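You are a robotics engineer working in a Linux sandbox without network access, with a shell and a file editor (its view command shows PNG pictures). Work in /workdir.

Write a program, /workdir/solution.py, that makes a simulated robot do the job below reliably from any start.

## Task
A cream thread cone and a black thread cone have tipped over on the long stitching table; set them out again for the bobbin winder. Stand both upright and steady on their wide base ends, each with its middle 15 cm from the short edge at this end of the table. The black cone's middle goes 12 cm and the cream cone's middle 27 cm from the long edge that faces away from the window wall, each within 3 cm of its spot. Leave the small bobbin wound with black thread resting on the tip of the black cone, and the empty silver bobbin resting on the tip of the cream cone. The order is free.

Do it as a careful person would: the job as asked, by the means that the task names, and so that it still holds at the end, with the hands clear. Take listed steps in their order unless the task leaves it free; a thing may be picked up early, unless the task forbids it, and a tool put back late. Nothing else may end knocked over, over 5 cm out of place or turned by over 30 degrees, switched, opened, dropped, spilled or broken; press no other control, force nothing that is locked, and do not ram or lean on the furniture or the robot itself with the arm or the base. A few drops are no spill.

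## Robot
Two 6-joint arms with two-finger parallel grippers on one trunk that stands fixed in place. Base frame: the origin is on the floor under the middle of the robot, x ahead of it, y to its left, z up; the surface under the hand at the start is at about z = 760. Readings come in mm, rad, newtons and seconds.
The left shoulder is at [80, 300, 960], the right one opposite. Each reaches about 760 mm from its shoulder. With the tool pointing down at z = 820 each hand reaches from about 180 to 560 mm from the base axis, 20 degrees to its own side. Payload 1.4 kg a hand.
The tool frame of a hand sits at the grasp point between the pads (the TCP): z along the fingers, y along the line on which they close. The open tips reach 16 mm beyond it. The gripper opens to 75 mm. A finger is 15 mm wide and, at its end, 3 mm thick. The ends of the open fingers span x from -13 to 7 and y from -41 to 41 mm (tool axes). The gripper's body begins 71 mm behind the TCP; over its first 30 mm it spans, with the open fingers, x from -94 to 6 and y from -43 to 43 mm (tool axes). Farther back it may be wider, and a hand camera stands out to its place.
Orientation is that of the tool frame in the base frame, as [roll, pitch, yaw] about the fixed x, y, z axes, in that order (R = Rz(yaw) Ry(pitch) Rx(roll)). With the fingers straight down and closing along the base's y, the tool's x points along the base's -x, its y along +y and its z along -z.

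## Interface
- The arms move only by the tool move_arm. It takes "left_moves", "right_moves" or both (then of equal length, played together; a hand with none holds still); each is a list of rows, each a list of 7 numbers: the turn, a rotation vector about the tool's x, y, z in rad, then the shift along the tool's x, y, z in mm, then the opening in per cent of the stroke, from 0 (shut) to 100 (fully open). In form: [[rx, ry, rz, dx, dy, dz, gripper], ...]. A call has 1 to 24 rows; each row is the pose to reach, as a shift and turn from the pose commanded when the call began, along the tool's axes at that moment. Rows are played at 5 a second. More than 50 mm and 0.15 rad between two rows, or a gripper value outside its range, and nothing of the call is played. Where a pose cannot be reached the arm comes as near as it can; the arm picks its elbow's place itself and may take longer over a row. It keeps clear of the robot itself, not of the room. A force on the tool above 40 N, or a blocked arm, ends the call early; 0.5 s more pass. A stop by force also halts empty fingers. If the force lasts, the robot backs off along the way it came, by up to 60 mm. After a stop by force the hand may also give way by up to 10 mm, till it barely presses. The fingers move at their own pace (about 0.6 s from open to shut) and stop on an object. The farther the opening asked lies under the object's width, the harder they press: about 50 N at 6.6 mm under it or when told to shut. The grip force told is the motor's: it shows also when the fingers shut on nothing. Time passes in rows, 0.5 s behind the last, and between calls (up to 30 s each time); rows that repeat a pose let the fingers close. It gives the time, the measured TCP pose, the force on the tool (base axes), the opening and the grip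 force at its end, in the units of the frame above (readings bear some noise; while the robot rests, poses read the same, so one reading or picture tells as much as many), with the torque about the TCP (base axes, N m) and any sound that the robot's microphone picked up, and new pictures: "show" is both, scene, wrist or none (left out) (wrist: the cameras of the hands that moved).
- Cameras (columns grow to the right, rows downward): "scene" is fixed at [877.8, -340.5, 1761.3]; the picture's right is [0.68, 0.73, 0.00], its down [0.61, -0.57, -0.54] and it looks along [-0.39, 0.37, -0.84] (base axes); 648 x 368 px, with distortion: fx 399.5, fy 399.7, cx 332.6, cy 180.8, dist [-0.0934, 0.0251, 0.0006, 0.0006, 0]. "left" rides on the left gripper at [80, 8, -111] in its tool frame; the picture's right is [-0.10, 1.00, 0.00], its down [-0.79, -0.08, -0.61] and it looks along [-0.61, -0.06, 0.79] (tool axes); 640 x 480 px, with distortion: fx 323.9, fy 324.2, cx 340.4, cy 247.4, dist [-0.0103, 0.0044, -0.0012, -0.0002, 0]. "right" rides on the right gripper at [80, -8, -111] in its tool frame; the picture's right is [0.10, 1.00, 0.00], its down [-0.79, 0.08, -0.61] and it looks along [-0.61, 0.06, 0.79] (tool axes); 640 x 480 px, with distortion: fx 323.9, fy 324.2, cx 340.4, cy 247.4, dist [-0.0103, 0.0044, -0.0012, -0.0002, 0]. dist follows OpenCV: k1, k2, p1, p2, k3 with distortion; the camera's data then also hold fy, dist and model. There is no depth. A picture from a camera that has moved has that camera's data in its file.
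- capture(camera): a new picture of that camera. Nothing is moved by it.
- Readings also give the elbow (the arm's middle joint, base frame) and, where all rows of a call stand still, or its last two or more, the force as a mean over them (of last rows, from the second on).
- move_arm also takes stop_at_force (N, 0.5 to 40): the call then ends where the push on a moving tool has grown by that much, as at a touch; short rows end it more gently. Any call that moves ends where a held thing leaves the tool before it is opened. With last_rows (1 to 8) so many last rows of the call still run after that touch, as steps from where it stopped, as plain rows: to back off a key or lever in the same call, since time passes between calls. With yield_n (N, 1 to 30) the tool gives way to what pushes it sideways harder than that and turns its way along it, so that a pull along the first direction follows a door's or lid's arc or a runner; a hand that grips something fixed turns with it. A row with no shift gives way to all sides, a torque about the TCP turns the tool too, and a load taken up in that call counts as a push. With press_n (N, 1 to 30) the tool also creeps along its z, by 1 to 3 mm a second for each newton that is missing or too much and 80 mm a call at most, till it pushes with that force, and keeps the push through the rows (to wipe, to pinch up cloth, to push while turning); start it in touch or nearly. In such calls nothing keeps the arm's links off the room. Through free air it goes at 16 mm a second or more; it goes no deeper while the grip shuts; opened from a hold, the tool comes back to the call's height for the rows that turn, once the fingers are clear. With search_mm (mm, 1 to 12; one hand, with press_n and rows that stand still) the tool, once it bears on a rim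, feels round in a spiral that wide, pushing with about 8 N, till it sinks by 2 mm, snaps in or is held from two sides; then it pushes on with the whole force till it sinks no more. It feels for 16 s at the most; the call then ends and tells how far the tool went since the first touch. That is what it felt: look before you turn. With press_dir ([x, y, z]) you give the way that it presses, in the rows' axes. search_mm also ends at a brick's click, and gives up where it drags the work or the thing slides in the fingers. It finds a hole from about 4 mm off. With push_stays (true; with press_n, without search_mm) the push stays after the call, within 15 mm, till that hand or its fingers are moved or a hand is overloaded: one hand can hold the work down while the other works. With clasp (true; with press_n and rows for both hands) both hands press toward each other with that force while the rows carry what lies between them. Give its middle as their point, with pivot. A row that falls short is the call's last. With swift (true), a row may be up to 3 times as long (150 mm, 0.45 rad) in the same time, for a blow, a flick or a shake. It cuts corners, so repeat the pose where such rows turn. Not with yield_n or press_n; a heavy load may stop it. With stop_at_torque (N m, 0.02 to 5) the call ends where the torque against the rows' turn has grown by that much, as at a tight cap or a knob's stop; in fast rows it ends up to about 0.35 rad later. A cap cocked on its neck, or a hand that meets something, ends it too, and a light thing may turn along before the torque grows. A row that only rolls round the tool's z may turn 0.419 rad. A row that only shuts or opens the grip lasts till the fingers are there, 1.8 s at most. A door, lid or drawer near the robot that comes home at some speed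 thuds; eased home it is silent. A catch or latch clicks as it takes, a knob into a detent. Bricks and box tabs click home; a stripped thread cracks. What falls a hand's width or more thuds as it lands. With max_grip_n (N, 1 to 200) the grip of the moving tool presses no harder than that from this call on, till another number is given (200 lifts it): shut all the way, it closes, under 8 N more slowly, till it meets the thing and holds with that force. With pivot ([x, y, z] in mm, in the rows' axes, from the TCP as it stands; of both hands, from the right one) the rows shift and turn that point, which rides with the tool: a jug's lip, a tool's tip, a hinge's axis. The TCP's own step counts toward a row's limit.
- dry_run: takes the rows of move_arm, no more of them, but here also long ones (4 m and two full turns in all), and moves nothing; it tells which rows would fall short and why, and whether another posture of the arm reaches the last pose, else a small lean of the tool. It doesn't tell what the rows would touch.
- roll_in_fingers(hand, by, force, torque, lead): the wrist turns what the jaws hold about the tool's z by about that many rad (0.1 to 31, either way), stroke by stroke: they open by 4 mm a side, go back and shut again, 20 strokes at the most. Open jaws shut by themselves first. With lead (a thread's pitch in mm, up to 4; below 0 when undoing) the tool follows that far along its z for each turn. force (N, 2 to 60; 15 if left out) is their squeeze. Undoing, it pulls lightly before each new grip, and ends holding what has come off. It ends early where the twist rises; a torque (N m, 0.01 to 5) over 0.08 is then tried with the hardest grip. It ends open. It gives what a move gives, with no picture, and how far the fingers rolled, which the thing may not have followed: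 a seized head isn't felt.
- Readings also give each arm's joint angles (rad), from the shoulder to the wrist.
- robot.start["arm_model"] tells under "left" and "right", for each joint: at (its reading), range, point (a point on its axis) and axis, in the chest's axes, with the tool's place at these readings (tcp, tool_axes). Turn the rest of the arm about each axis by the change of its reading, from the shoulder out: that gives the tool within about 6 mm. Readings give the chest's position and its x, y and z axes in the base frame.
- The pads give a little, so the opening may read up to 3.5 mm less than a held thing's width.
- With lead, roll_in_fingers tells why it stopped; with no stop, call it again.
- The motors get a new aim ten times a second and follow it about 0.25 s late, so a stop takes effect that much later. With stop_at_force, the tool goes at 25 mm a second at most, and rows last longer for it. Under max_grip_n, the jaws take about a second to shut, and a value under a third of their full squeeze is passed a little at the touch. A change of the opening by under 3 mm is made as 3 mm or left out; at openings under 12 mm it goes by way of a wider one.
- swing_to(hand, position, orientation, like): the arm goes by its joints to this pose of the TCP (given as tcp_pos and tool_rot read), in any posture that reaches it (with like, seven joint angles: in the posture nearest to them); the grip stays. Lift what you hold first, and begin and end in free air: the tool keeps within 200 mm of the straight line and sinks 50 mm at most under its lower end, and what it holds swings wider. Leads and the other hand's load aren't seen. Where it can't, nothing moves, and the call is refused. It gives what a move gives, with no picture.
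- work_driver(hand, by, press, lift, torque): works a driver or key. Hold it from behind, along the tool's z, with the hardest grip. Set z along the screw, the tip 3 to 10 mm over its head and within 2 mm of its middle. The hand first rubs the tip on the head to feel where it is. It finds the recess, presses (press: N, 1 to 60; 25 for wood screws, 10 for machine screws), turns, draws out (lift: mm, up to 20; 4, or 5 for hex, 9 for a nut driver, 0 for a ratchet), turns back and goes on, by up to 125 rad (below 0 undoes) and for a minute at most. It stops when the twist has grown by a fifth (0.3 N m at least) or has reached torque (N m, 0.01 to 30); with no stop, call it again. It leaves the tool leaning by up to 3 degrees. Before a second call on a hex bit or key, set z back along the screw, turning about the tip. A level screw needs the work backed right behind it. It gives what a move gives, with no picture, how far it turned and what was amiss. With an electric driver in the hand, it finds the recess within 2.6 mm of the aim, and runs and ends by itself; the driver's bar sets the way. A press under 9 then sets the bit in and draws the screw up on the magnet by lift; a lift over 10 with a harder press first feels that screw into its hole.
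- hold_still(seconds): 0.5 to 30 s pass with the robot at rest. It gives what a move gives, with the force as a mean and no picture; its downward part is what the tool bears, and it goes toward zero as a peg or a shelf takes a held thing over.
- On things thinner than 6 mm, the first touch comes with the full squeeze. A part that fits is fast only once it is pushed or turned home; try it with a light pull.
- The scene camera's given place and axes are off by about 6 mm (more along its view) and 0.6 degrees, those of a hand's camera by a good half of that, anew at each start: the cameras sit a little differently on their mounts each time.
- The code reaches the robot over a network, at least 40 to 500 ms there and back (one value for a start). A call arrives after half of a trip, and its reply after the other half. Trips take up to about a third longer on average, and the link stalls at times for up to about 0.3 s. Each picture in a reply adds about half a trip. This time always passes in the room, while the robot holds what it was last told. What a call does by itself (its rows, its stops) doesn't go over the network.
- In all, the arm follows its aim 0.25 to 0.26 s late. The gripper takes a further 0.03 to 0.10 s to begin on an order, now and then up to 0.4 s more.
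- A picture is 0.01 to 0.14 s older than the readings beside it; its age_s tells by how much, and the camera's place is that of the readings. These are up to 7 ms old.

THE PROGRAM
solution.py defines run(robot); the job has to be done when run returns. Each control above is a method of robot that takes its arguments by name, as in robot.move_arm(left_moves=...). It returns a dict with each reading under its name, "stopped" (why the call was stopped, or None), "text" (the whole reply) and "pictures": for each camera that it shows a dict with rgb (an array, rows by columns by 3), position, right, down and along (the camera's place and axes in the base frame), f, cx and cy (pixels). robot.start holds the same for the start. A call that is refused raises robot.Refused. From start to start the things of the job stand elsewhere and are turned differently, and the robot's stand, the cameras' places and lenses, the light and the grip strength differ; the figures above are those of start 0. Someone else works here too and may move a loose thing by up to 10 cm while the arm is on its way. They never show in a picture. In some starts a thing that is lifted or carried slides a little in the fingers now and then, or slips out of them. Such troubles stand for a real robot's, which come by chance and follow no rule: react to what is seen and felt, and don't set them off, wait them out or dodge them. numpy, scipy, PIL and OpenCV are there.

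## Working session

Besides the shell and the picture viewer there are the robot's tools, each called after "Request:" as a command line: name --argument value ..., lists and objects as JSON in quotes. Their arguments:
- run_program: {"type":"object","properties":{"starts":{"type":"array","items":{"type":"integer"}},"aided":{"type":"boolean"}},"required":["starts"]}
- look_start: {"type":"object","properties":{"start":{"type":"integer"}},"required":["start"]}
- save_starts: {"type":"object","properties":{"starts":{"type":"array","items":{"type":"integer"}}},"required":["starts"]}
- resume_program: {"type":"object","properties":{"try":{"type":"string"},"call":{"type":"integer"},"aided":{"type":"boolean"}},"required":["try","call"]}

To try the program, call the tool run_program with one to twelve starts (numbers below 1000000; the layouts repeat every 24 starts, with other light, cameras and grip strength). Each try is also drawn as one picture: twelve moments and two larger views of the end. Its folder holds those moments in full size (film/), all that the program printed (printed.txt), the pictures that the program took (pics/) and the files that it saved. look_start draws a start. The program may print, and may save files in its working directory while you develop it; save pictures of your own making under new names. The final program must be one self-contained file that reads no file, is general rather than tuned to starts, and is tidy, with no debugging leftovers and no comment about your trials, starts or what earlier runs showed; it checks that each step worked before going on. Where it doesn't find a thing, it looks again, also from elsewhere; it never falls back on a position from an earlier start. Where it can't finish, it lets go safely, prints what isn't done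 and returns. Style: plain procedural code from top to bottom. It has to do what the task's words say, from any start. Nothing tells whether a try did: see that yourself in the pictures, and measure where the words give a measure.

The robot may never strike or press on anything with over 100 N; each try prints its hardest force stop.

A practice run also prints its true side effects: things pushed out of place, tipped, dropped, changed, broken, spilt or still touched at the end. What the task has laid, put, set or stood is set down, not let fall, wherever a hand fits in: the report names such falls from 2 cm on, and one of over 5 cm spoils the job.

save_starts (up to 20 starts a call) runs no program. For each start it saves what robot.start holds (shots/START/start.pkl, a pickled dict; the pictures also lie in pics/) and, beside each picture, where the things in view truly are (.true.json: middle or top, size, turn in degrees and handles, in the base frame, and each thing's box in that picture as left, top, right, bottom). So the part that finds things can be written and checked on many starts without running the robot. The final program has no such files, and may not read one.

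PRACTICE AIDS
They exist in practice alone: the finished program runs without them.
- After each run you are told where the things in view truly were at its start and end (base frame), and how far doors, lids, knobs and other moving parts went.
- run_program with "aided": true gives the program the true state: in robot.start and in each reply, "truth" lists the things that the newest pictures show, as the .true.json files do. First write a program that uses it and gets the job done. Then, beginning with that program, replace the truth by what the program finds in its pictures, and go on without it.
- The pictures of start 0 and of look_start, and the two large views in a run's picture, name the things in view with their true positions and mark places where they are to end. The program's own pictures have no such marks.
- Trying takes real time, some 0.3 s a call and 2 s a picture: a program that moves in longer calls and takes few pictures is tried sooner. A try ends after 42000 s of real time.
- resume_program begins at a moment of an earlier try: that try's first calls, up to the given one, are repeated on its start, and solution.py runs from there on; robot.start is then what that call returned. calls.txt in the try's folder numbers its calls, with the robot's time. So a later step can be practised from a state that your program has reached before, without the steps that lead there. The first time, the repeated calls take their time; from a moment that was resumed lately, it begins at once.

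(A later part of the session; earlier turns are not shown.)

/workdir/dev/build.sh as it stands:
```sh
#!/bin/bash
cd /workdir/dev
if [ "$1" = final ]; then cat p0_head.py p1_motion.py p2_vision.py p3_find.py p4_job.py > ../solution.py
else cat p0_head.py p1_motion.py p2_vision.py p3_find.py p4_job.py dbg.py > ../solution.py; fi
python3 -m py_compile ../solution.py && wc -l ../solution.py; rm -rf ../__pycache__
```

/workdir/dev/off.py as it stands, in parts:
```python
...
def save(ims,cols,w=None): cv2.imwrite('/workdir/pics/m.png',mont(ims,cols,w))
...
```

```bash
cd /workdir/dev && ./build.sh final && cp /workdir/solution.py final_043.py && wc -l /workdir/solution.py && grep -nE "dbg|truth|open\(|pickle|imwrite|savefig" /workdir/solution.py; awk 'length>120' /workdir/solution.py | wc -l; python3 -m py_compile /workdir/solution.py && echo ok
```

```text
1737 ../solution.py
1737 /workdir/solution.py
0
ok
```

```bash
sed -n 1,420p /workdir/solution.py
```

```text
"""Stand two tipped thread cones on their spots and rest a bobbin on the tip of each.

Lengths are in mm and angles in rad, in the robot's base frame unless said otherwise.
"""
from itertools import islice, product
from types import SimpleNamespace

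import cv2
import numpy as np
from scipy import ndimage
from scipy.spatial.distance import cdist
from scipy.spatial.transform import Rotation

UP = np.array([0.0, 0.0, 1.0])
TABLE_Z = 760.0
TABLE_WIDTH = 600.0
BEVEL = 5.0  # of the table's edges
TOP_INSET = 3.0  # to the scene camera, the light part of the top ends this far inside the edges

# Places on the table: distance from the short edge, distance from the long edge away from the window.
SPOTS = {"black": (150.0, 120.0), "cream": (150.0, 270.0)}
RAIL_POST = (100.0, 557.0)
RAIL_HEIGHT = 450.0
CONE_OF = {"wound": "black", "empty": "cream"}
TITLES = {"black": "black cone", "cream": "cream cone", "wound": "wound bobbin", "empty": "empty bobbin"}

# Outlines of the round things: (height above the middle, radius), from the foot to the top.
CONE = np.array([(-62.5, 32.7), (-57.5, 32.2), (45.5, 22.2), (51.5, 10.8), (62.5, 10.8)])
SOME_BOBBIN = np.array([(-5.75, 12.1), (5.75, 12.1)])
BOBBINS = {
    "wound": np.array([(-5.5, 11.5), (-4.5, 11.5), (-4.5, 10.3), (4.5, 10.3), (4.5, 11.5), (5.5, 11.5)]),
    "empty": np.array([(-6.0, 12.9), (-4.8, 12.9), (-4.8, 4.0), (4.8, 4.0), (4.8, 12.9), (6.0, 12.9)]),
}
LYING_TILT = np.radians(96.0)
LYING_HEIGHT = 27.0
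BOBBIN_IN_TOOL = np.array([1.0, 0.0, 11.0])
BETWEEN_BOBBINS = 23.9  # held, the wound bobbin reads narrower than this and the empty one wider

# The least share of an outline that has to lie on a picture's edges: for a find, where a thing is expected,
# for a bobbin on a tip, and for a held cone in the scene camera's picture.
FIRST_MATCH = 0.44
CONE_MATCH = 0.36
BOBBIN_MATCH = 0.28
TIP_MATCH = 0.47
HELD_MATCH = 0.3
SIDE_LOOSENESS = np.array([15.0, 15.0, 10.0, 0.08, 0.08, 0.2])
TABLE_LOOSENESS = np.array([25.0, 25.0, 12.0, 0.1, 0.1, 0.1])
MOST_SHIFT = 60.0  # a hand's readings and the table's noted place do not disagree by more
MOST_SCATTER = 45.0  # nor do two sightings of a thing that has not been moved

LOOKING_SIDES = (0.2, 0.8, -0.5)  # headings; the window's glare is least in the first
GLARE_HEADING = -0.55  # turned further to the window, a camera sees a bobbin's top as white as the table
WIDE_LOOKS = (110.0, 280.0, 420.0)  # distances from the short edge
OVERVIEWS = {"black": (175.0, 200.0, 130.0, 270.0), "cream": (270.0, 225.0, 320.0)}  # distances from the long edge
OVER_CONES = 150.0  # at this height over the table, a hand passes over cones and their bobbins wherever they stand
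ROOM_ASIDE = {"aside": 125.0, "anywhere": 70.0}  # how far from all else a thing is put down for these errands
AMPLE_ROOM = 5.0
MOST_ATTEMPTS = 8

SIDE = {"left": 1.0, "right": -1.0}
OTHER_HAND = {"left": "right", "right": "left"}
STROKE = 75.0
CAMERA_IN_TOOL = np.array([80.0, 0.0, -111.0])
JOINT_LOW = np.array([-1.6, -0.9, 0.42, -1.48, -1.3, -1.98])
JOINT_HIGH = np.array([1.6, 2.0, 2.85, 1.48, 1.3, 1.98])
LOOSE_ELBOW = 0.8  # stretched beyond this, the arm sways
ELBOW_BERTH = 34.0  # the elbow is wider than the links; the rail gets this much more room from them
SEEMING_TILT = 0.14  # a level thing may seem tilted by so much, since the hand is not turned quite as it reads
MOST_LAG = 24.0  # a free arm comes to rest nearer to its aim than this
JOINT_FRICTION = np.array([0.004, 0.011, 0.009, 0.005, 0.007, 0.005])

# A round thing has a shape, a centre and an axis; one that was fitted to a picture also has a score and a merit.
Thing = SimpleNamespace


class Setback(Exception):
    """A step did not work; the robot has to look again before it goes on."""


# ---------------------------------------------------------------- geometry of the arms

def unit(v):
    return v / np.maximum(np.linalg.norm(v, axis=-1, keepdims=True), 1e-9)


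def level_distance(a, b):
    return np.linalg.norm((a - b)[..., :2], axis=-1)


def turn(axis, angle):
    """The rotation about the x, y or z axis."""
    i, j = {"x": (1, 2), "y": (2, 0), "z": (0, 1)}[axis]
    matrix = np.eye(3)
    matrix[i, i] = matrix[j, j] = np.cos(angle)
    matrix[j, i] = np.sin(angle)
    matrix[i, j] = -matrix[j, i]
    return matrix


def tool_axes(heading, lean):
    """Fingers down, their tips leaning towards the heading; the jaws close along a level line."""
    return turn("z", heading) @ turn("y", np.pi - lean)


def heading_of(axes):
    return np.arctan2(-axes[0, 1], axes[1, 1])


def lean_of(axes):
    return np.arccos(np.clip(-axes[2, 2], -1.0, 1.0))


def arm_foot(hand):
    return np.array([60.0, 300.0 * SIDE[hand], 960.0])


def bearing(hand, place):
    return np.arctan2(place[1] - arm_foot(hand)[1], place[0] - arm_foot(hand)[0])


def arm_points(hand, q):
    """Shoulder, elbow, end of the forearm, wrist motor and TCP, and the tool's axes, at these joint angles."""
    swing = turn("z", q[0])
    pitch = swing @ turn("y", q[1] + q[2] + q[3])
    axes = pitch @ turn("x", q[4]) @ turn("z", q[5])
    shoulder = arm_foot(hand) + swing @ [20.0, 0.0, 0.0]
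    elbow = shoulder + swing @ turn("y", q[1]) @ [0.0, 0.0, 264.0]
    forearm = elbow + swing @ turn("y", q[1] + q[2]) @ [-60.0, 0.0, 245.0]
    wrist = forearm + pitch @ [0.0, 0.0, 74.0]
    return shoulder, elbow, forearm, wrist + pitch @ [-55.0, 0.0, 0.0], wrist + axes @ [44.0, 0.0, 166.3], axes


def pose_at(hand, q):
    return arm_points(hand, q)[-2:]


def joints_for(hand, place, axes):
    """Joint angles for a pose of the tool; a pose that is too far gives the stretched arm."""
    wrist = place - axes @ [44.0, 0.0, 166.3] - arm_foot(hand)
    swing = np.arctan2(wrist[1], wrist[0])
    rest = turn("z", -swing) @ axes
    pitch = np.arctan2(rest[0, 2], rest[2, 2]) % (2 * np.pi)
    out = np.hypot(wrist[0], wrist[1]) - 20.0 - 74.0 * np.sin(pitch)
    up = wrist[2] - 74.0 * np.cos(pitch)
    upper, fore = 264.0, np.hypot(60.0, 245.0)
    bend = np.arccos(np.clip((out ** 2 + up ** 2 - upper ** 2 - fore ** 2) / (2 * upper * fore), -1, 1))
    shoulder = np.arctan2(out, up) - np.arctan2(fore * np.sin(bend), upper + fore * np.cos(bend))
    elbow = bend + np.arctan2(60.0, 245.0)
    return np.array([swing, shoulder, elbow, pitch - shoulder - elbow,
                     -np.arcsin(np.clip(rest[1, 2], -1, 1)), np.arctan2(rest[1, 0], rest[1, 1])])


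def in_range(q, spare=0.0):
    return bool(np.all(q >= JOINT_LOW + spare) and np.all(q <= JOINT_HIGH - spare))


def drawn_in(hand, place, axes, elbow):
    """This place, or one a little nearer to the arm's foot where the elbow would be stretched beyond this angle."""
    inward = unit((arm_foot(hand) - place + axes @ [44.0, 0.0, 166.3]) * [1, 1, 0])
    for shift in np.arange(15.0):
        if joints_for(hand, place + shift * inward, axes)[2] >= elbow:
            break
    return place + shift * inward


# ---------------------------------------------------------------- clearance; every body is a set of balls (x, y, z, r)

FINGER_BALLS = np.array([(4, 1.5, 13, 3), (-6, 1.5, 13, 3), (1, 3, -4, 6), (-14, 3, -4, 6), (-4, 8, -27, 11),
                         (-28, 8, -29, 11), (-9, 14, -54, 16), (-44, 14, -58, 16), (-78, 14, -64, 16)])
HAND_BALLS = np.array([(-20, 22, -86, 27), (-20, -22, -86, 27), (-68, 22, -86, 27), (-68, -22, -86, 27),
                       (-44, 0, -125, 34), (-44, 0, -166, 36), (10, 0, -111, 12), (45, 0, -111, 14),
                       (84, 0, -114, 23)])
CROSSBAR_BALLS = np.array([(122, y, 830, 55) for y in range(-420, 421, 35)])


def balls(centres, radius):
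    centres = np.atleast_2d(centres)
    return np.column_stack([centres, np.broadcast_to(radius, len(centres))])


def thing_balls(thing):
    if thing.shape is CONE:
        return balls(thing.centre + np.outer([-50, -25, 5, 32, 53], thing.axis), [34, 30, 27, 24, 13])
    return balls(thing.centre - 6.0 * thing.axis, 14.0)


def hand_balls(place, axes, opening):
    finger = FINGER_BALLS + [0, opening / 2, 0, 0]
    parts = np.vstack([finger, finger * [1, -1, 1, 1], HAND_BALLS])
    return balls(place + parts[:, :3] @ axes.T, parts[:, 3])


def arm_balls(hand, q, opening):
    shoulder, elbow, forearm, motor, place, axes = arm_points(hand, q)
    links = np.vstack([np.linspace(shoulder, elbow, 6), np.linspace(elbow, forearm, 8)[1:], motor])
    return np.vstack([hand_balls(place, axes, opening), balls(links, 42.0)])


def gap(some, others):
    if len(others) == 0:
        return np.inf
    return (cdist(some[:, :3], others[:, :3]) - some[:, 3:] - others[:, 3]).min()


def placed(thing, place, axes):
    """A thing given in the tool's frame, as it lies in the base frame."""
    return Thing(shape=thing.shape, centre=place + axes @ thing.centre, axis=axes @ thing.axis)


def in_tool(thing, place, axes):
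    return placed(thing, -axes.T @ place, axes.T)


def lowest(thing):
    slope = np.hypot(thing.axis[0], thing.axis[1])
    return thing.centre[2] + np.min(thing.shape[:, 0] * thing.axis[2] - thing.shape[:, 1] * slope)


def on_table(job, along, across, height=0.0):
    return job.corner + np.stack(np.broadcast_arrays(along, across, height), -1) @ job.table_axes


def table_margin(job, places):
    """How far inside the table's edges these places lie."""
    along, across, _ = np.moveaxis((places - job.corner) @ job.table_axes.T, -1, 0)
    return np.minimum(along, np.minimum(across, TABLE_WIDTH - across))


def spot(job, name):
    """Where the middle of this cone is to stand, as the hands read it."""
    return on_table(job, *SPOTS[name], CONE[-1, 0]) + job.spot_shift


def stands(thing):
    return thing.axis[2] > 0.9


def seat_on(cone):
    """Where the middle of a bobbin is when it rests on this cone's tip."""
    return cone.centre + (CONE[-1, 0] + 5.8) * cone.axis


def is_crowned(job, name):
    """Whether this is a cone that bears its bobbin, which then has no note of its own."""
    return name in map(CONE_OF.get, job.done)


def obstacles(job, hand, but=()):
    """All that this arm has to keep off: the trunk, the other arm at its rest, the clutter and the job's things."""
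    other = OTHER_HAND[hand]
    things = {name: thing for name, thing in job.things.items() if name not in but}
    return np.vstack([CROSSBAR_BALLS, arm_balls(other, joints_for(other, *rest_pose(job, other)), STROKE),
                      *job.clutter.values(), *map(thing_balls, things.values()),
                      *(balls(seat_on(things[name]), 14.0) for name in things if is_crowned(job, name))])


def clearance(job, hand, q, opening, around, load=None):
    """The least distance of the arm and its load from the table, the rail, its own upper arm and the balls around."""
    body = arm_balls(hand, q, opening)
    fingers = 2 * len(FINGER_BALLS)
    gripper, links = np.split(body, [fingers + len(HAND_BALLS)])
    if load is not None:
        gripper = np.vstack([gripper, thing_balls(placed(load, *pose_at(hand, q)))])
    return min(np.min(body[fingers:, 2] - body[fingers:, 3]) - TABLE_Z, gap(np.vstack([gripper, links]), around),
               gap(gripper, job.rail), 1.8 * (gap(links, job.rail) - ELBOW_BERTH), gap(gripper, links[:6]) - 15.0)


def room_at(job, hand, places, axes, opening, around, load=None):
    """The least clearance with the tool at these places; -inf where the arm does not reach."""
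    postures = [joints_for(hand, place, axes) for place in places]
    if not all(in_range(q, 0.04) for q in postures):
        return -np.inf
    return min(clearance(job, hand, q, opening, around, load) for q in postures)


def free_sight(job, place, axes, target):
    """By how much the line from a hand's camera to this point passes the cones, other than one at the point."""
    line = balls(np.linspace(place + axes @ CAMERA_IN_TOOL, target, 20), 0.0)
    return min((gap(line, thing_balls(thing)) for thing in job.things.values()
                if thing.shape is CONE and level_distance(thing.centre, target) > 25.0), default=np.inf)


def effort(job, hand, place, axes):
    """A cost for going to a pose from the present one, and for stretching the arm."""
    q = joints_for(hand, place, axes)
    return 0.3 * np.abs(q - joints_for(hand, *job.aim[hand])).max() + 5.0 * max(LOOSE_ELBOW - q[2], 0.0)


# ---------------------------------------------------------------- moving

def read_pose(job, hand):
    return (np.array(job.reply[hand + "_tcp_pos"]),
            Rotation.from_euler("xyz", job.reply[hand + "_tool_rot"]).as_matrix())


def take_new_aim(job, hand):
    """After a call that ended early the commanded pose is unknown: command the present one afresh."""
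    place, axes = read_pose(job, hand)
    job.aim[hand] = (place, axes)
    try:
        job.reply = job.robot.swing_to(hand=hand, position=place.tolist(), orientation=job.reply[hand + "_tool_rot"],
                                       like=job.reply[hand + "_joint angles"])
    except job.robot.Refused:
        job.reply = job.robot.hold_still(seconds=0.5)


def eased(rows):
    """These rows and three more, so that the soft arm starts and stops gently."""
    count = len(rows) + 3
    speeds = np.minimum(np.minimum(np.arange(count), np.arange(count)[::-1]) + 1, 4)
    at = np.cumsum(speeds) / speeds.sum() * len(rows)
    return np.column_stack([np.interp(at, np.arange(len(rows) + 1), np.r_[0.0, column]) for column in rows.T])


def follow(job, hand, poses, pace=30.0, **options):
    """Move the tool through these poses, by at most pace mm a row."""
    steps = [job.aim[hand]]
    for place, axes in poses:
        start, start_axes = steps[-1]
        spin = Rotation.from_matrix(start_axes.T @ axes).as_rotvec()
        count = int(max(np.linalg.norm(place - start) / pace, np.linalg.norm(spin) / 0.13)) + 1
        steps += [(start + (place - start) * share, start_axes @ Rotation.from_rotvec(spin * share).as_matrix())
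                  for share in np.arange(1, count + 1) / count]
    for numbers in np.array_split(np.arange(1, len(steps)), (len(steps) + 19) // 21):
        (start, start_axes), part = job.aim[hand], [steps[number] for number in numbers]
        rows = np.array([np.r_[Rotation.from_matrix(start_axes.T @ axes).as_rotvec(), start_axes.T @ (place - start)]
                         for place, axes in part])
        rows = [[*row, 100.0 * job.opening[hand] / STROKE] for row in (eased(rows) if len(rows) > 2 else rows).tolist()]
        job.reply = job.robot.move_arm(**{hand + "_moves": rows}, **options)
        job.aim[hand] = part[-1]
        if job.reply["stopped"] or "out of reach" in job.reply["text"]:
            reason = job.reply["stopped"] or "out of reach"
            take_new_aim(job, hand)
            raise Setback(f"the {hand} arm stopped: {reason}")
        if "leant on" in job.reply["text"]:
            job.rail = job.rail + [0, 0, 0, 2.0]
            raise Setback(f"the {hand} arm touches something")


def check_lag(job, hand):
    """The soft arm hardly feels a thing in its way, but it stays far behind its aim; that it sags is usual."""
    lag = read_pose(job, hand)[0] - job.aim[hand][0]
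    if np.hypot(np.linalg.norm(lag[:2]), max(lag[2], 0.0)) > MOST_LAG:
        raise Setback(f"something is in the way of the {hand} arm")


def against_friction(hand, q_from, q_to, lead=JOINT_FRICTION):
    """The command that brings the sticky joints from one posture right up to another."""
    return pose_at(hand, q_to + lead * np.clip((q_to - q_from) / 0.003, -1, 1))


def glide(job, hand, place, axes, pace=12.0, within=None):
    """A straight move; with `within` it is corrected till the reading is that near."""
    place = drawn_in(hand, place, axes, JOINT_LOW[2] + 0.05)
    goal = joints_for(hand, place, axes)
    if not in_range(goal, -0.035):
        raise Setback(f"the {hand} arm does not reach")
    q = joints_for(hand, *read_pose(job, hand))
    follow(job, hand, [against_friction(hand, q, goal)], pace)
    for _ in range(0 if within is None else 4):
        check_lag(job, hand)
        if np.linalg.norm(read_pose(job, hand)[0] - place) < within:
            break
        q = joints_for(hand, *read_pose(job, hand))
        strain = (joints_for(hand, *job.aim[hand]) - q) * np.sign(goal - q)
        lead = np.clip(strain, 0.4 * JOINT_FRICTION, 2.0 * JOINT_FRICTION)
        follow(job, hand, [against_friction(hand, q, goal, lead)], pace)


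def height_over_table(job, hand, q, opening):
    place, axes = pose_at(hand, q)
    body = hand_balls(place, axes, opening)
    low = np.min(body[:, 2] - body[:, 3])
    if job.load[hand] is not None:
        low = min(low, lowest(placed(job.load[hand], place, axes)))
    return low - TABLE_Z


def route(job, hand, place, axes, opening):
    """Postures up to this pose that keep clear; else None.

    A load is kept low, so that it would not fall far; an empty hand passes over standing cones, which may get moved.
    """
    def room(q):
        return clearance(job, hand, q, opening, around, job.load[hand])

    def at_height(q, height):
        for _ in range(3):
            radius = np.linalg.norm((pose_at(hand, q)[0] - arm_foot(hand))[:2])
            q = q - np.array([0, 1, 0, 0, 0, 0]) * (height - height_over_table(job, hand, q, opening)) / radius
        return q

    def between(a, b):
        length = np.linalg.norm(pose_at(hand, a)[0] - pose_at(hand, b)[0])
        return list(np.linspace(a, b, int(max(length / 24.0, np.abs(a - b).max() / 0.11)) + 2)[1:])

    start = np.clip(joints_for(hand, *job.aim[hand]), JOINT_LOW - 0.04, JOINT_HIGH + 0.04)
    goal, around = joints_for(hand, place, axes), obstacles(job, hand)
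    wanted = min(22.0, room(start) - 2.0, room(goal) - 2.0)
    ends = [height_over_table(job, hand, q, opening) for q in (start, goal)]
    folded = np.clip((start + goal) / 2 + [0, -0.4, 0.4, 0, 0, 0], JOINT_LOW, JOINT_HIGH)
    rolled_first, rolled_last = np.r_[start[:5], goal[5]], np.r_[goal[:5], start[5]]
    inward, tried = np.array([-0.5 * SIDE[hand], 0, 0, 0, 0, 0]), []
    levels = [0.0, 45.0, 85.0, 120.0, OVER_CONES, 200.0]
    if job.done and job.held is None and level_distance(job.aim[hand][0], place) > 60.0:
        levels.sort(key=lambda level: abs(level - OVER_CONES))
    for via in ((start + goal) / 2, folded, rolled_first, rolled_last, goal + inward, start + inward):
        line = [start] + between(start, via) + between(via, goal)
        for level in levels:
            heights = np.maximum(np.linspace(*ends, len(line)), level)
            middle = [at_height(q, height) for q, height in zip(line, heights)]
            path = between(start, middle[0])[:-1] + middle + between(middle[-1], goal)
            least = min(room(q) if in_range(q, -0.05) else -np.inf for q in path)
            if least >= wanted:
                return path
            tried.append((least, path))
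    least, path = max(tried, key=lambda entry: entry[0])
    return path if least > min(wanted, 6.0) - 2.0 else None
```

Request:
run_program --starts '[492,493,494,495,496,497,498,499,500,501,502,503]'

```text
start 492: the program ran to its end; ended at 540 s after 323 calls; force stops 0; side effects: none; picture: runs/043_start492/film.png
truly, at the start (base frame, mm): thread cone middle [633.0, -50.0, 787.0], turned -90.0 degrees; thread cone middle [634.0, 65.0, 787.0], turned -90.0 degrees; empty bobbin middle [504.0, -98.0, 766.0], turned -65.0 degrees; bobbin middle [394.0, 94.0, 765.0], turned 79.0 degrees; thread cone middle [797.0, -290.0, 822.0], turned 29.0 degrees
truly, at the end (base frame, mm): thread cone middle [404.0, -131.0, 822.0], turned -141.0 degrees; thread cone middle [400.0, 23.0, 822.0], turned -75.0 degrees; empty bobbin middle [408.0, -132.0, 891.0], turned -114.0 degrees; bobbin middle [401.0, 22.0, 890.0], turned 44.0 degrees
Setback: the black cone stands 30 mm off its spot.
Setback: the right arm stopped: stopped in row 9 (right hand): the held thing left the tool; the commanded pose is now the measured one.

start 493: the program ran to its end; ended at 406 s after 233 calls; force stops 0; side effects: none; picture: runs/043_start493/film.png
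truly, at the start (base frame, mm): thread cone middle [633.0, -50.0, 787.0], turned -90.0 degrees; thread cone middle [634.0, 65.0, 787.0], turned -90.0 degrees; empty bobbin middle [562.0, -249.0, 766.0], turned -88.0 degrees; bobbin middle [319.0, 82.0, 765.0], turned 86.0 degrees; thread cone middle [785.0, -290.0, 822.0], turned 29.0 degrees
truly, at the end (base frame, mm): thread cone middle [410.0, -118.0, 822.0], turned -138.0 degrees; thread cone middle [397.0, 41.0, 822.0], turned -23.0 degrees; empty bobbin middle [412.0, -117.0, 891.0], turned -96.0 degrees; bobbin middle [395.0, 42.0, 890.0], turned 17.0 degrees
Setback: the empty bobbin is not where it was.

start 494: the program ran to its end; ended at 295 s after 207 calls; force stops 0; side effects: none; picture: runs/043_start494/film.png
truly, at the start (base frame, mm): thread cone middle [633.0, 0.0, 787.0], turned -90.0 degrees; thread cone middle [634.0, 115.0, 787.0], turned -90.0 degrees; empty bobbin middle [618.0, -83.0, 766.0], turned 72.0 degrees; bobbin middle [495.0, 101.0, 765.0], turned -25.0 degrees
truly, at the end (base frame, mm): thread cone middle [398.0, -84.0, 822.0], turned -130.0 degrees; thread cone middle [406.0, 72.0, 822.0], turned 7.0 degrees; empty bobbin middle [397.0, -84.0, 891.0], turned 49.0 degrees; bobbin middle [407.0, 72.0, 890.0], turned -88.0 degrees
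Setback: the cream cone is not where it was.

start 495: the program ran to its end; ended at 316 s after 203 calls; force stops 0; side effects: none; picture: runs/043_start495/film.png
truly, at the start (base frame, mm): thread cone middle [633.0, -50.0, 787.0], turned -90.0 degrees; thread cone middle [634.0, 65.0, 787.0], turned -90.0 degrees; empty bobbin middle [585.0, -298.0, 766.0], turned -25.0 degrees; bobbin middle [552.0, 66.0, 765.0], turned 109.0 degrees
truly, at the end (base frame, mm): thread cone middle [402.0, -114.0, 822.0], turned -132.0 degrees; thread cone middle [389.0, 33.0, 822.0], turned -17.0 degrees; empty bobbin middle [402.0, -113.0, 891.0], turned -8.0 degrees; bobbin middle [394.0, 31.0, 890.0], turned 81.0 degrees
Setback: the cream cone is not where it was.

start 496: the program ran to its end; ended at 420 s after 305 calls; force stops 0; side effects: none; picture: runs/043_start496/film.png
truly, at the start (base frame, mm): thread cone middle [633.0, -102.0, 787.0], turned -91.0 degrees; thread cone middle [634.0, 17.0, 787.0], turned -90.0 degrees; empty bobbin middle [590.0, -161.0, 766.0], turned 26.0 degrees; bobbin middle [612.0, 50.0, 765.0], turned 65.0 degrees
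truly, at the end (base frame, mm): thread cone middle [402.0, -172.0, 822.0], turned -146.0 degrees; thread cone middle [401.0, -32.0, 822.0], turned -24.0 degrees; empty bobbin middle [406.0, -171.0, 891.0], turned -10.0 degrees; bobbin middle [402.0, -30.0, 890.0], turned -30.0 degrees
Setback: the wound bobbin is not where it was.

start 497: the program ran to its end; ended at 442 s after 265 calls; force stops 0; side effects: none; picture: runs/043_start497/film.png
truly, at the start (base frame, mm): thread cone middle [633.0, -50.0, 787.0], turned -90.0 degrees; thread cone middle [634.0, 65.0, 787.0], turned -90.0 degrees; empty bobbin middle [517.0, -127.0, 766.0], turned -69.0 degrees; bobbin middle [387.0, 94.0, 765.0], turned 138.0 degrees; thread cone middle [784.0, -290.0, 822.0], turned 29.0 degrees
truly, at the end (base frame, mm): thread cone middle [401.0, -127.0, 822.0], turned -136.0 degrees; thread cone middle [401.0, 27.0, 822.0], turned -12.0 degrees; empty bobbin middle [405.0, -127.0, 891.0], turned -61.0 degrees; bobbin middle [405.0, 26.0, 890.0], turned 112.0 degrees

start 498: the program ran to its end; ended at 381 s after 260 calls; force stops 0; side effects: none; picture: runs/043_start498/film.png
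truly, at the start (base frame, mm): thread cone middle [633.0, -50.0, 787.0], turned -90.0 degrees; thread cone middle [634.0, 63.0, 787.0], turned -90.0 degrees; empty bobbin middle [644.0, -312.0, 766.0], turned -143.0 degrees; bobbin middle [659.0, 98.0, 765.0], turned 27.0 degrees
truly, at the end (base frame, mm): thread cone middle [399.0, -121.0, 822.0], turned -135.0 degrees; thread cone middle [398.0, 17.0, 822.0], turned -65.0 degrees; empty bobbin middle [403.0, -121.0, 891.0], turned -119.0 degrees; bobbin middle [399.0, 17.0, 890.0], turned 49.0 degrees
Setback: the black cone stands 23 mm off its spot.

start 499: the program ran to its end; ended at 391 s after 264 calls; force stops 0; side effects: none; picture: runs/043_start499/film.png
truly, at the start (base frame, mm): thread cone middle [633.0, -100.0, 787.0], turned -90.0 degrees; thread cone middle [634.0, 15.0, 787.0], turned -90.0 degrees; empty bobbin middle [591.0, -360.0, 766.0], turned -99.0 degrees; bobbin middle [623.0, -39.0, 765.0], turned -129.0 degrees
truly, at the end (base frame, mm): thread cone middle [399.0, -171.0, 822.0], turned -146.0 degrees; thread cone middle [394.0, -16.0, 822.0], turned -16.0 degrees; empty bobbin middle [403.0, -169.0, 891.0], turned -105.0 degrees; bobbin middle [394.0, -18.0, 890.0], turned 54.0 degrees
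Setback: the wound bobbin is not where it was.

start 500: the program ran to its end; ended at 413 s after 233 calls; force stops 0; side effects: none; picture: runs/043_start500/film.png
truly, at the start (base frame, mm): thread cone middle [633.0, -50.0, 787.0], turned -90.0 degrees; thread cone middle [634.0, 65.0, 787.0], turned -90.0 degrees; empty bobbin middle [343.0, -306.0, 766.0], turned 28.0 degrees; bobbin middle [294.0, 122.0, 765.0], turned 30.0 degrees; thread cone middle [754.0, -290.0, 822.0], turned 29.0 degrees; thread cone middle [834.0, -290.0, 822.0], turned 12.0 degrees
truly, at the end (base frame, mm): thread cone middle [403.0, -115.0, 822.0], turned -131.0 degrees; thread cone middle [391.0, 25.0, 822.0], turned -75.0 degrees; empty bobbin middle [405.0, -115.0, 891.0], turned 28.0 degrees; bobbin middle [392.0, 26.0, 890.0], turned -24.0 degrees
Setback: the black cone stands 20 mm off its spot.

start 501: the program ran to its end; ended at 417 s after 227 calls; force stops 0; side effects: none; picture: runs/043_start501/film.png
truly, at the start (base frame, mm): thread cone middle [633.0, 0.0, 787.0], turned -90.0 degrees; thread cone middle [634.0, 115.0, 787.0], turned -90.0 degrees; empty bobbin middle [366.0, -282.0, 766.0], turned -51.0 degrees; bobbin middle [312.0, 62.0, 765.0], turned -111.0 degrees; thread cone middle [685.0, -240.0, 822.0], turned 29.0 degrees; thread cone middle [765.0, -240.0, 822.0], turned 12.0 degrees
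truly, at the end (base frame, mm): thread cone middle [394.0, -67.0, 822.0], turned -131.0 degrees; thread cone middle [397.0, 81.0, 822.0], turned -19.0 degrees; empty bobbin middle [392.0, -66.0, 891.0], turned -130.0 degrees; bobbin middle [401.0, 79.0, 890.0], turned -152.0 degrees

start 502: the program ran to its end; ended at 356 s after 235 calls; force stops 0; side effects: none; picture: runs/043_start502/film.png
truly, at the start (base frame, mm): thread cone middle [633.0, -100.0, 787.0], turned -90.0 degrees; thread cone middle [634.0, 15.0, 787.0], turned -90.0 degrees; empty bobbin middle [423.0, -357.0, 766.0], turned 151.0 degrees; bobbin middle [307.0, -61.0, 765.0], turned -163.0 degrees; thread cone middle [699.0, -340.0, 822.0], turned 29.0 degrees; thread cone middle [779.0, -340.0, 822.0], turned 12.0 degrees
truly, at the end (base frame, mm): thread cone middle [400.0, -169.0, 822.0], turned -147.0 degrees; thread cone middle [394.0, -30.0, 822.0], turned -28.0 degrees; empty bobbin middle [402.0, -168.0, 891.0], turned 143.0 degrees; bobbin middle [395.0, -30.0, 890.0], turned 132.0 degrees

start 503: the program ran to its end; ended at 356 s after 218 calls; force stops 0; side effects: none; picture: runs/043_start503/film.png
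truly, at the start (base frame, mm): thread cone middle [583.0, 0.0, 787.0], turned -90.0 degrees; thread cone middle [584.0, 115.0, 787.0], turned -90.0 degrees; empty bobbin middle [502.0, -23.0, 766.0], turned 174.0 degrees; bobbin middle [268.0, 154.0, 765.0], turned 30.0 degrees; thread cone middle [757.0, -240.0, 822.0], turned 29.0 degrees
truly, at the end (base frame, mm): thread cone middle [352.0, -75.0, 822.0], turned -124.0 degrees; thread cone middle [360.0, 75.0, 822.0], turned -15.0 degrees; empty bobbin middle [356.0, -75.0, 891.0], turned 167.0 degrees; bobbin middle [364.0, 76.0, 890.0], turned -18.0 degrees
Setback: the wound bobbin is not where it was.
```

```bash
cd /workdir/dev && cmp final_043.py ../solution.py && echo same; cat res.py; ls ../runs/043_start492 ../runs/043_start492/film; for s in $(seq 492 503); do echo == $s; cat ../runs/043_start$s/printed.txt; done
```

```text
same
"""res.py: paste of run_program text on stdin -> distances from the goals"""
import sys,re,numpy as np
Y={1:200,8:200,14:200,21:200,6:100,11:100,16:100,19:100,22:100,10:200,23:200};X={10:300,23:200}
for s,cream,black,e,w in eval(sys.stdin.read()):
    c=np.array([X.get(s%24,250),Y.get(s%24,150)])
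    print(s,'cream %.0f'%np.linalg.norm(np.array(cream)-c-[150,-270]),'black %.0f'%np.linalg.norm(np.array(black)-c-[150,-120]),'bobbins off tip %.0f %.0f'%(np.linalg.norm(np.array(e)-cream),np.linalg.norm(np.array(w)-black)))
../runs/043_start492:
calls.txt
film
film.png
pics
printed.txt
solution.py

../runs/043_start492/film:
00_0s.png
01_23s.png
02_61s.png
03_92s.png
04_119s.png
05_144s.png
06_185s.png
07_233s.png
08_294s.png
09_367s.png
10_458s.png
11_540s.png
== 492
Setback: the black cone stands 30 mm off its spot.
Setback: the right arm stopped: stopped in row 9 (right hand): the held thing left the tool; the commanded pose is now the measured one.
== 493
Setback: the empty bobbin is not where it was.
== 494
Setback: the cream cone is not where it was.
== 495
Setback: the cream cone is not where it was.
== 496
Setback: the wound bobbin is not where it was.
== 497
== 498
Setback: the black cone stands 23 mm off its spot.
== 499
Setback: the wound bobbin is not where it was.
== 500
Setback: the black cone stands 20 mm off its spot.
== 501
== 502
== 503
Setback: the wound bobbin is not where it was.
```

View /workdir/runs/043_start492/film.png

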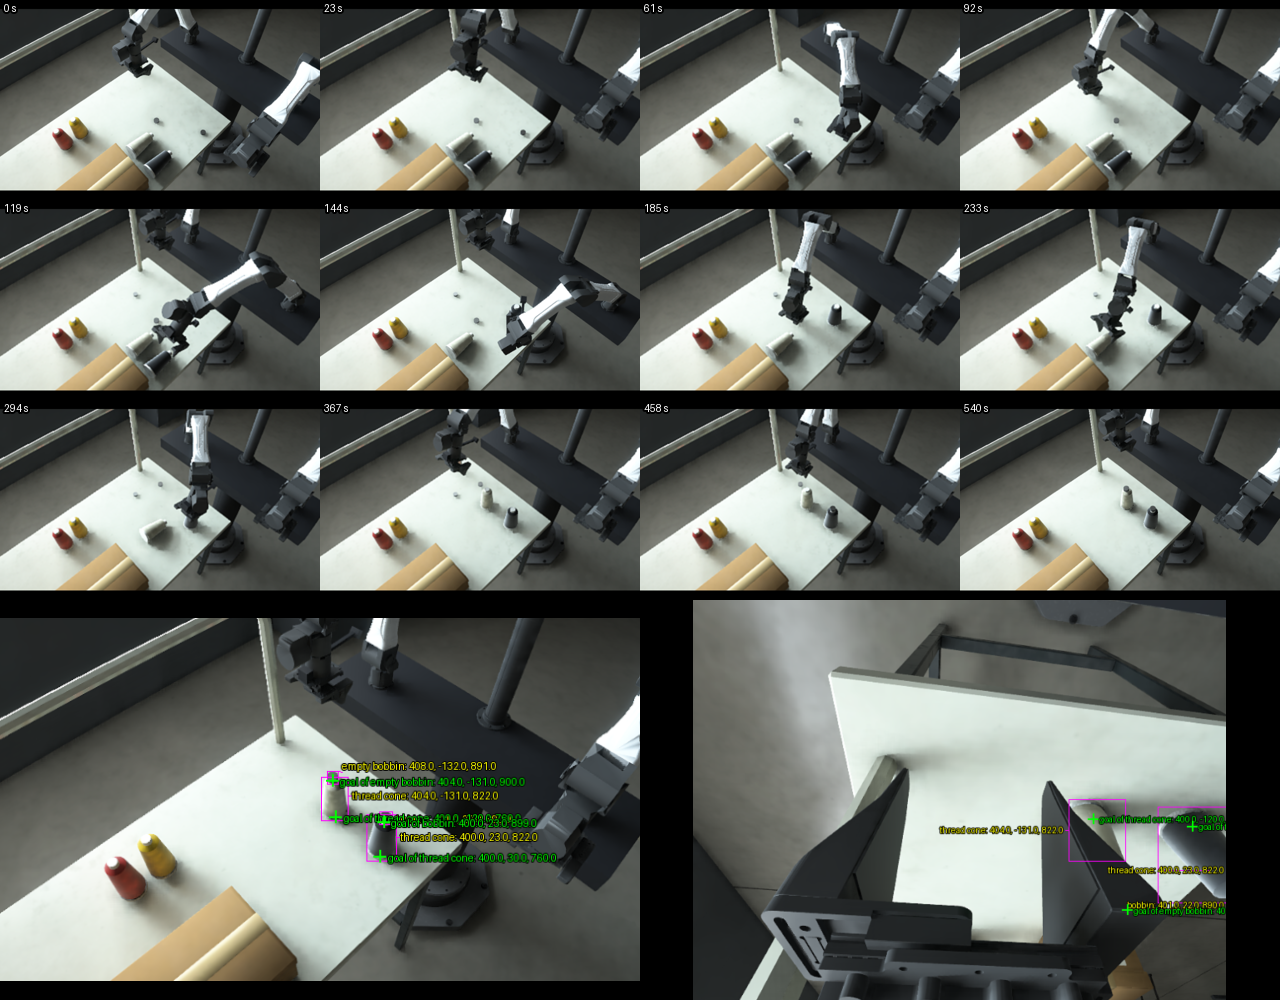

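```bash
cd /workdir/dev && python3 res.py <<'E'
[(492,(404,-131),(400,23),(408,-132),(401,22)),
(493,(410,-118),(397,41),(412,-117),(395,42)),
(494,(398,-84),(406,72),(397,-84),(407,72)),
(495,(402,-114),(389,33),(402,-113),(394,31)),
(496,(402,-172),(401,-32),(406,-171),(402,-30)),
(497,(401,-127),(401,27),(405,-127),(405,26)),
(498,(399,-121),(398,17),(403,-121),(399,17)),
(499,(399,-171),(394,-16),(403,-169),(394,-18)),
(500,(403,-115),(391,25),(405,-115),(392,26)),
(501,(394,-67),(397,81),(392,-66),(401,79)),
(502,(400,-169),(394,-30),(402,-168),(395,-30)),
(503,(352,-75),(360,75),(356,-75),(364,76))]
E
python3 - <<'E'
import glob
from PIL import Image, ImageDraw
ims=[]
for s in range(492,504):
    f=sorted(glob.glob(f'/workdir/runs/043_start{s}/film/*.png'))[-1]
    im=Image.open(f).convert('RGB'); w,h=im.size
    c=im.crop((int(w*.36),int(h*.15),int(w*.80),int(h*.85))).resize((400,360),Image.LANCZOS)
    ImageDraw.Draw(c).text((4,4),str(s),fill=(255,255,0)); ims.append(c)
m=Image.new('RGB',(1600,1080))
for i,c in enumerate(ims): m.paste(c,(i%4*400,i//4*360))
m.save('/workdir/pics/end043.png')
E
grep -il "leant\|thud" ../runs/043_start*/calls.txt; head -5 ../runs/043_start492/calls.txt
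```

```text
492 cream 12 black 7 bobbins off tip 4 1
493 cream 10 black 11 bobbins off tip 2 2
494 cream 14 black 10 bobbins off tip 1 1
495 cream 6 black 11 bobbins off tip 1 5
496 cream 3 black 12 bobbins off tip 4 2
497 cream 7 black 3 bobbins off tip 4 4
498 cream 1 black 13 bobbins off tip 4 1
499 cream 1 black 7 bobbins off tip 4 2
500 cream 6 black 10 bobbins off tip 2 1
501 cream 7 black 3 bobbins off tip 2 4
502 cream 1 black 12 bobbins off tip 2 1
503 cream 5 black 11 bobbins off tip 4 4
1 3.3 s move_arm
2 6.8 s move_arm
3 7.1 s capture
4 12.1 s move_arm
5 12.4 s capture
```

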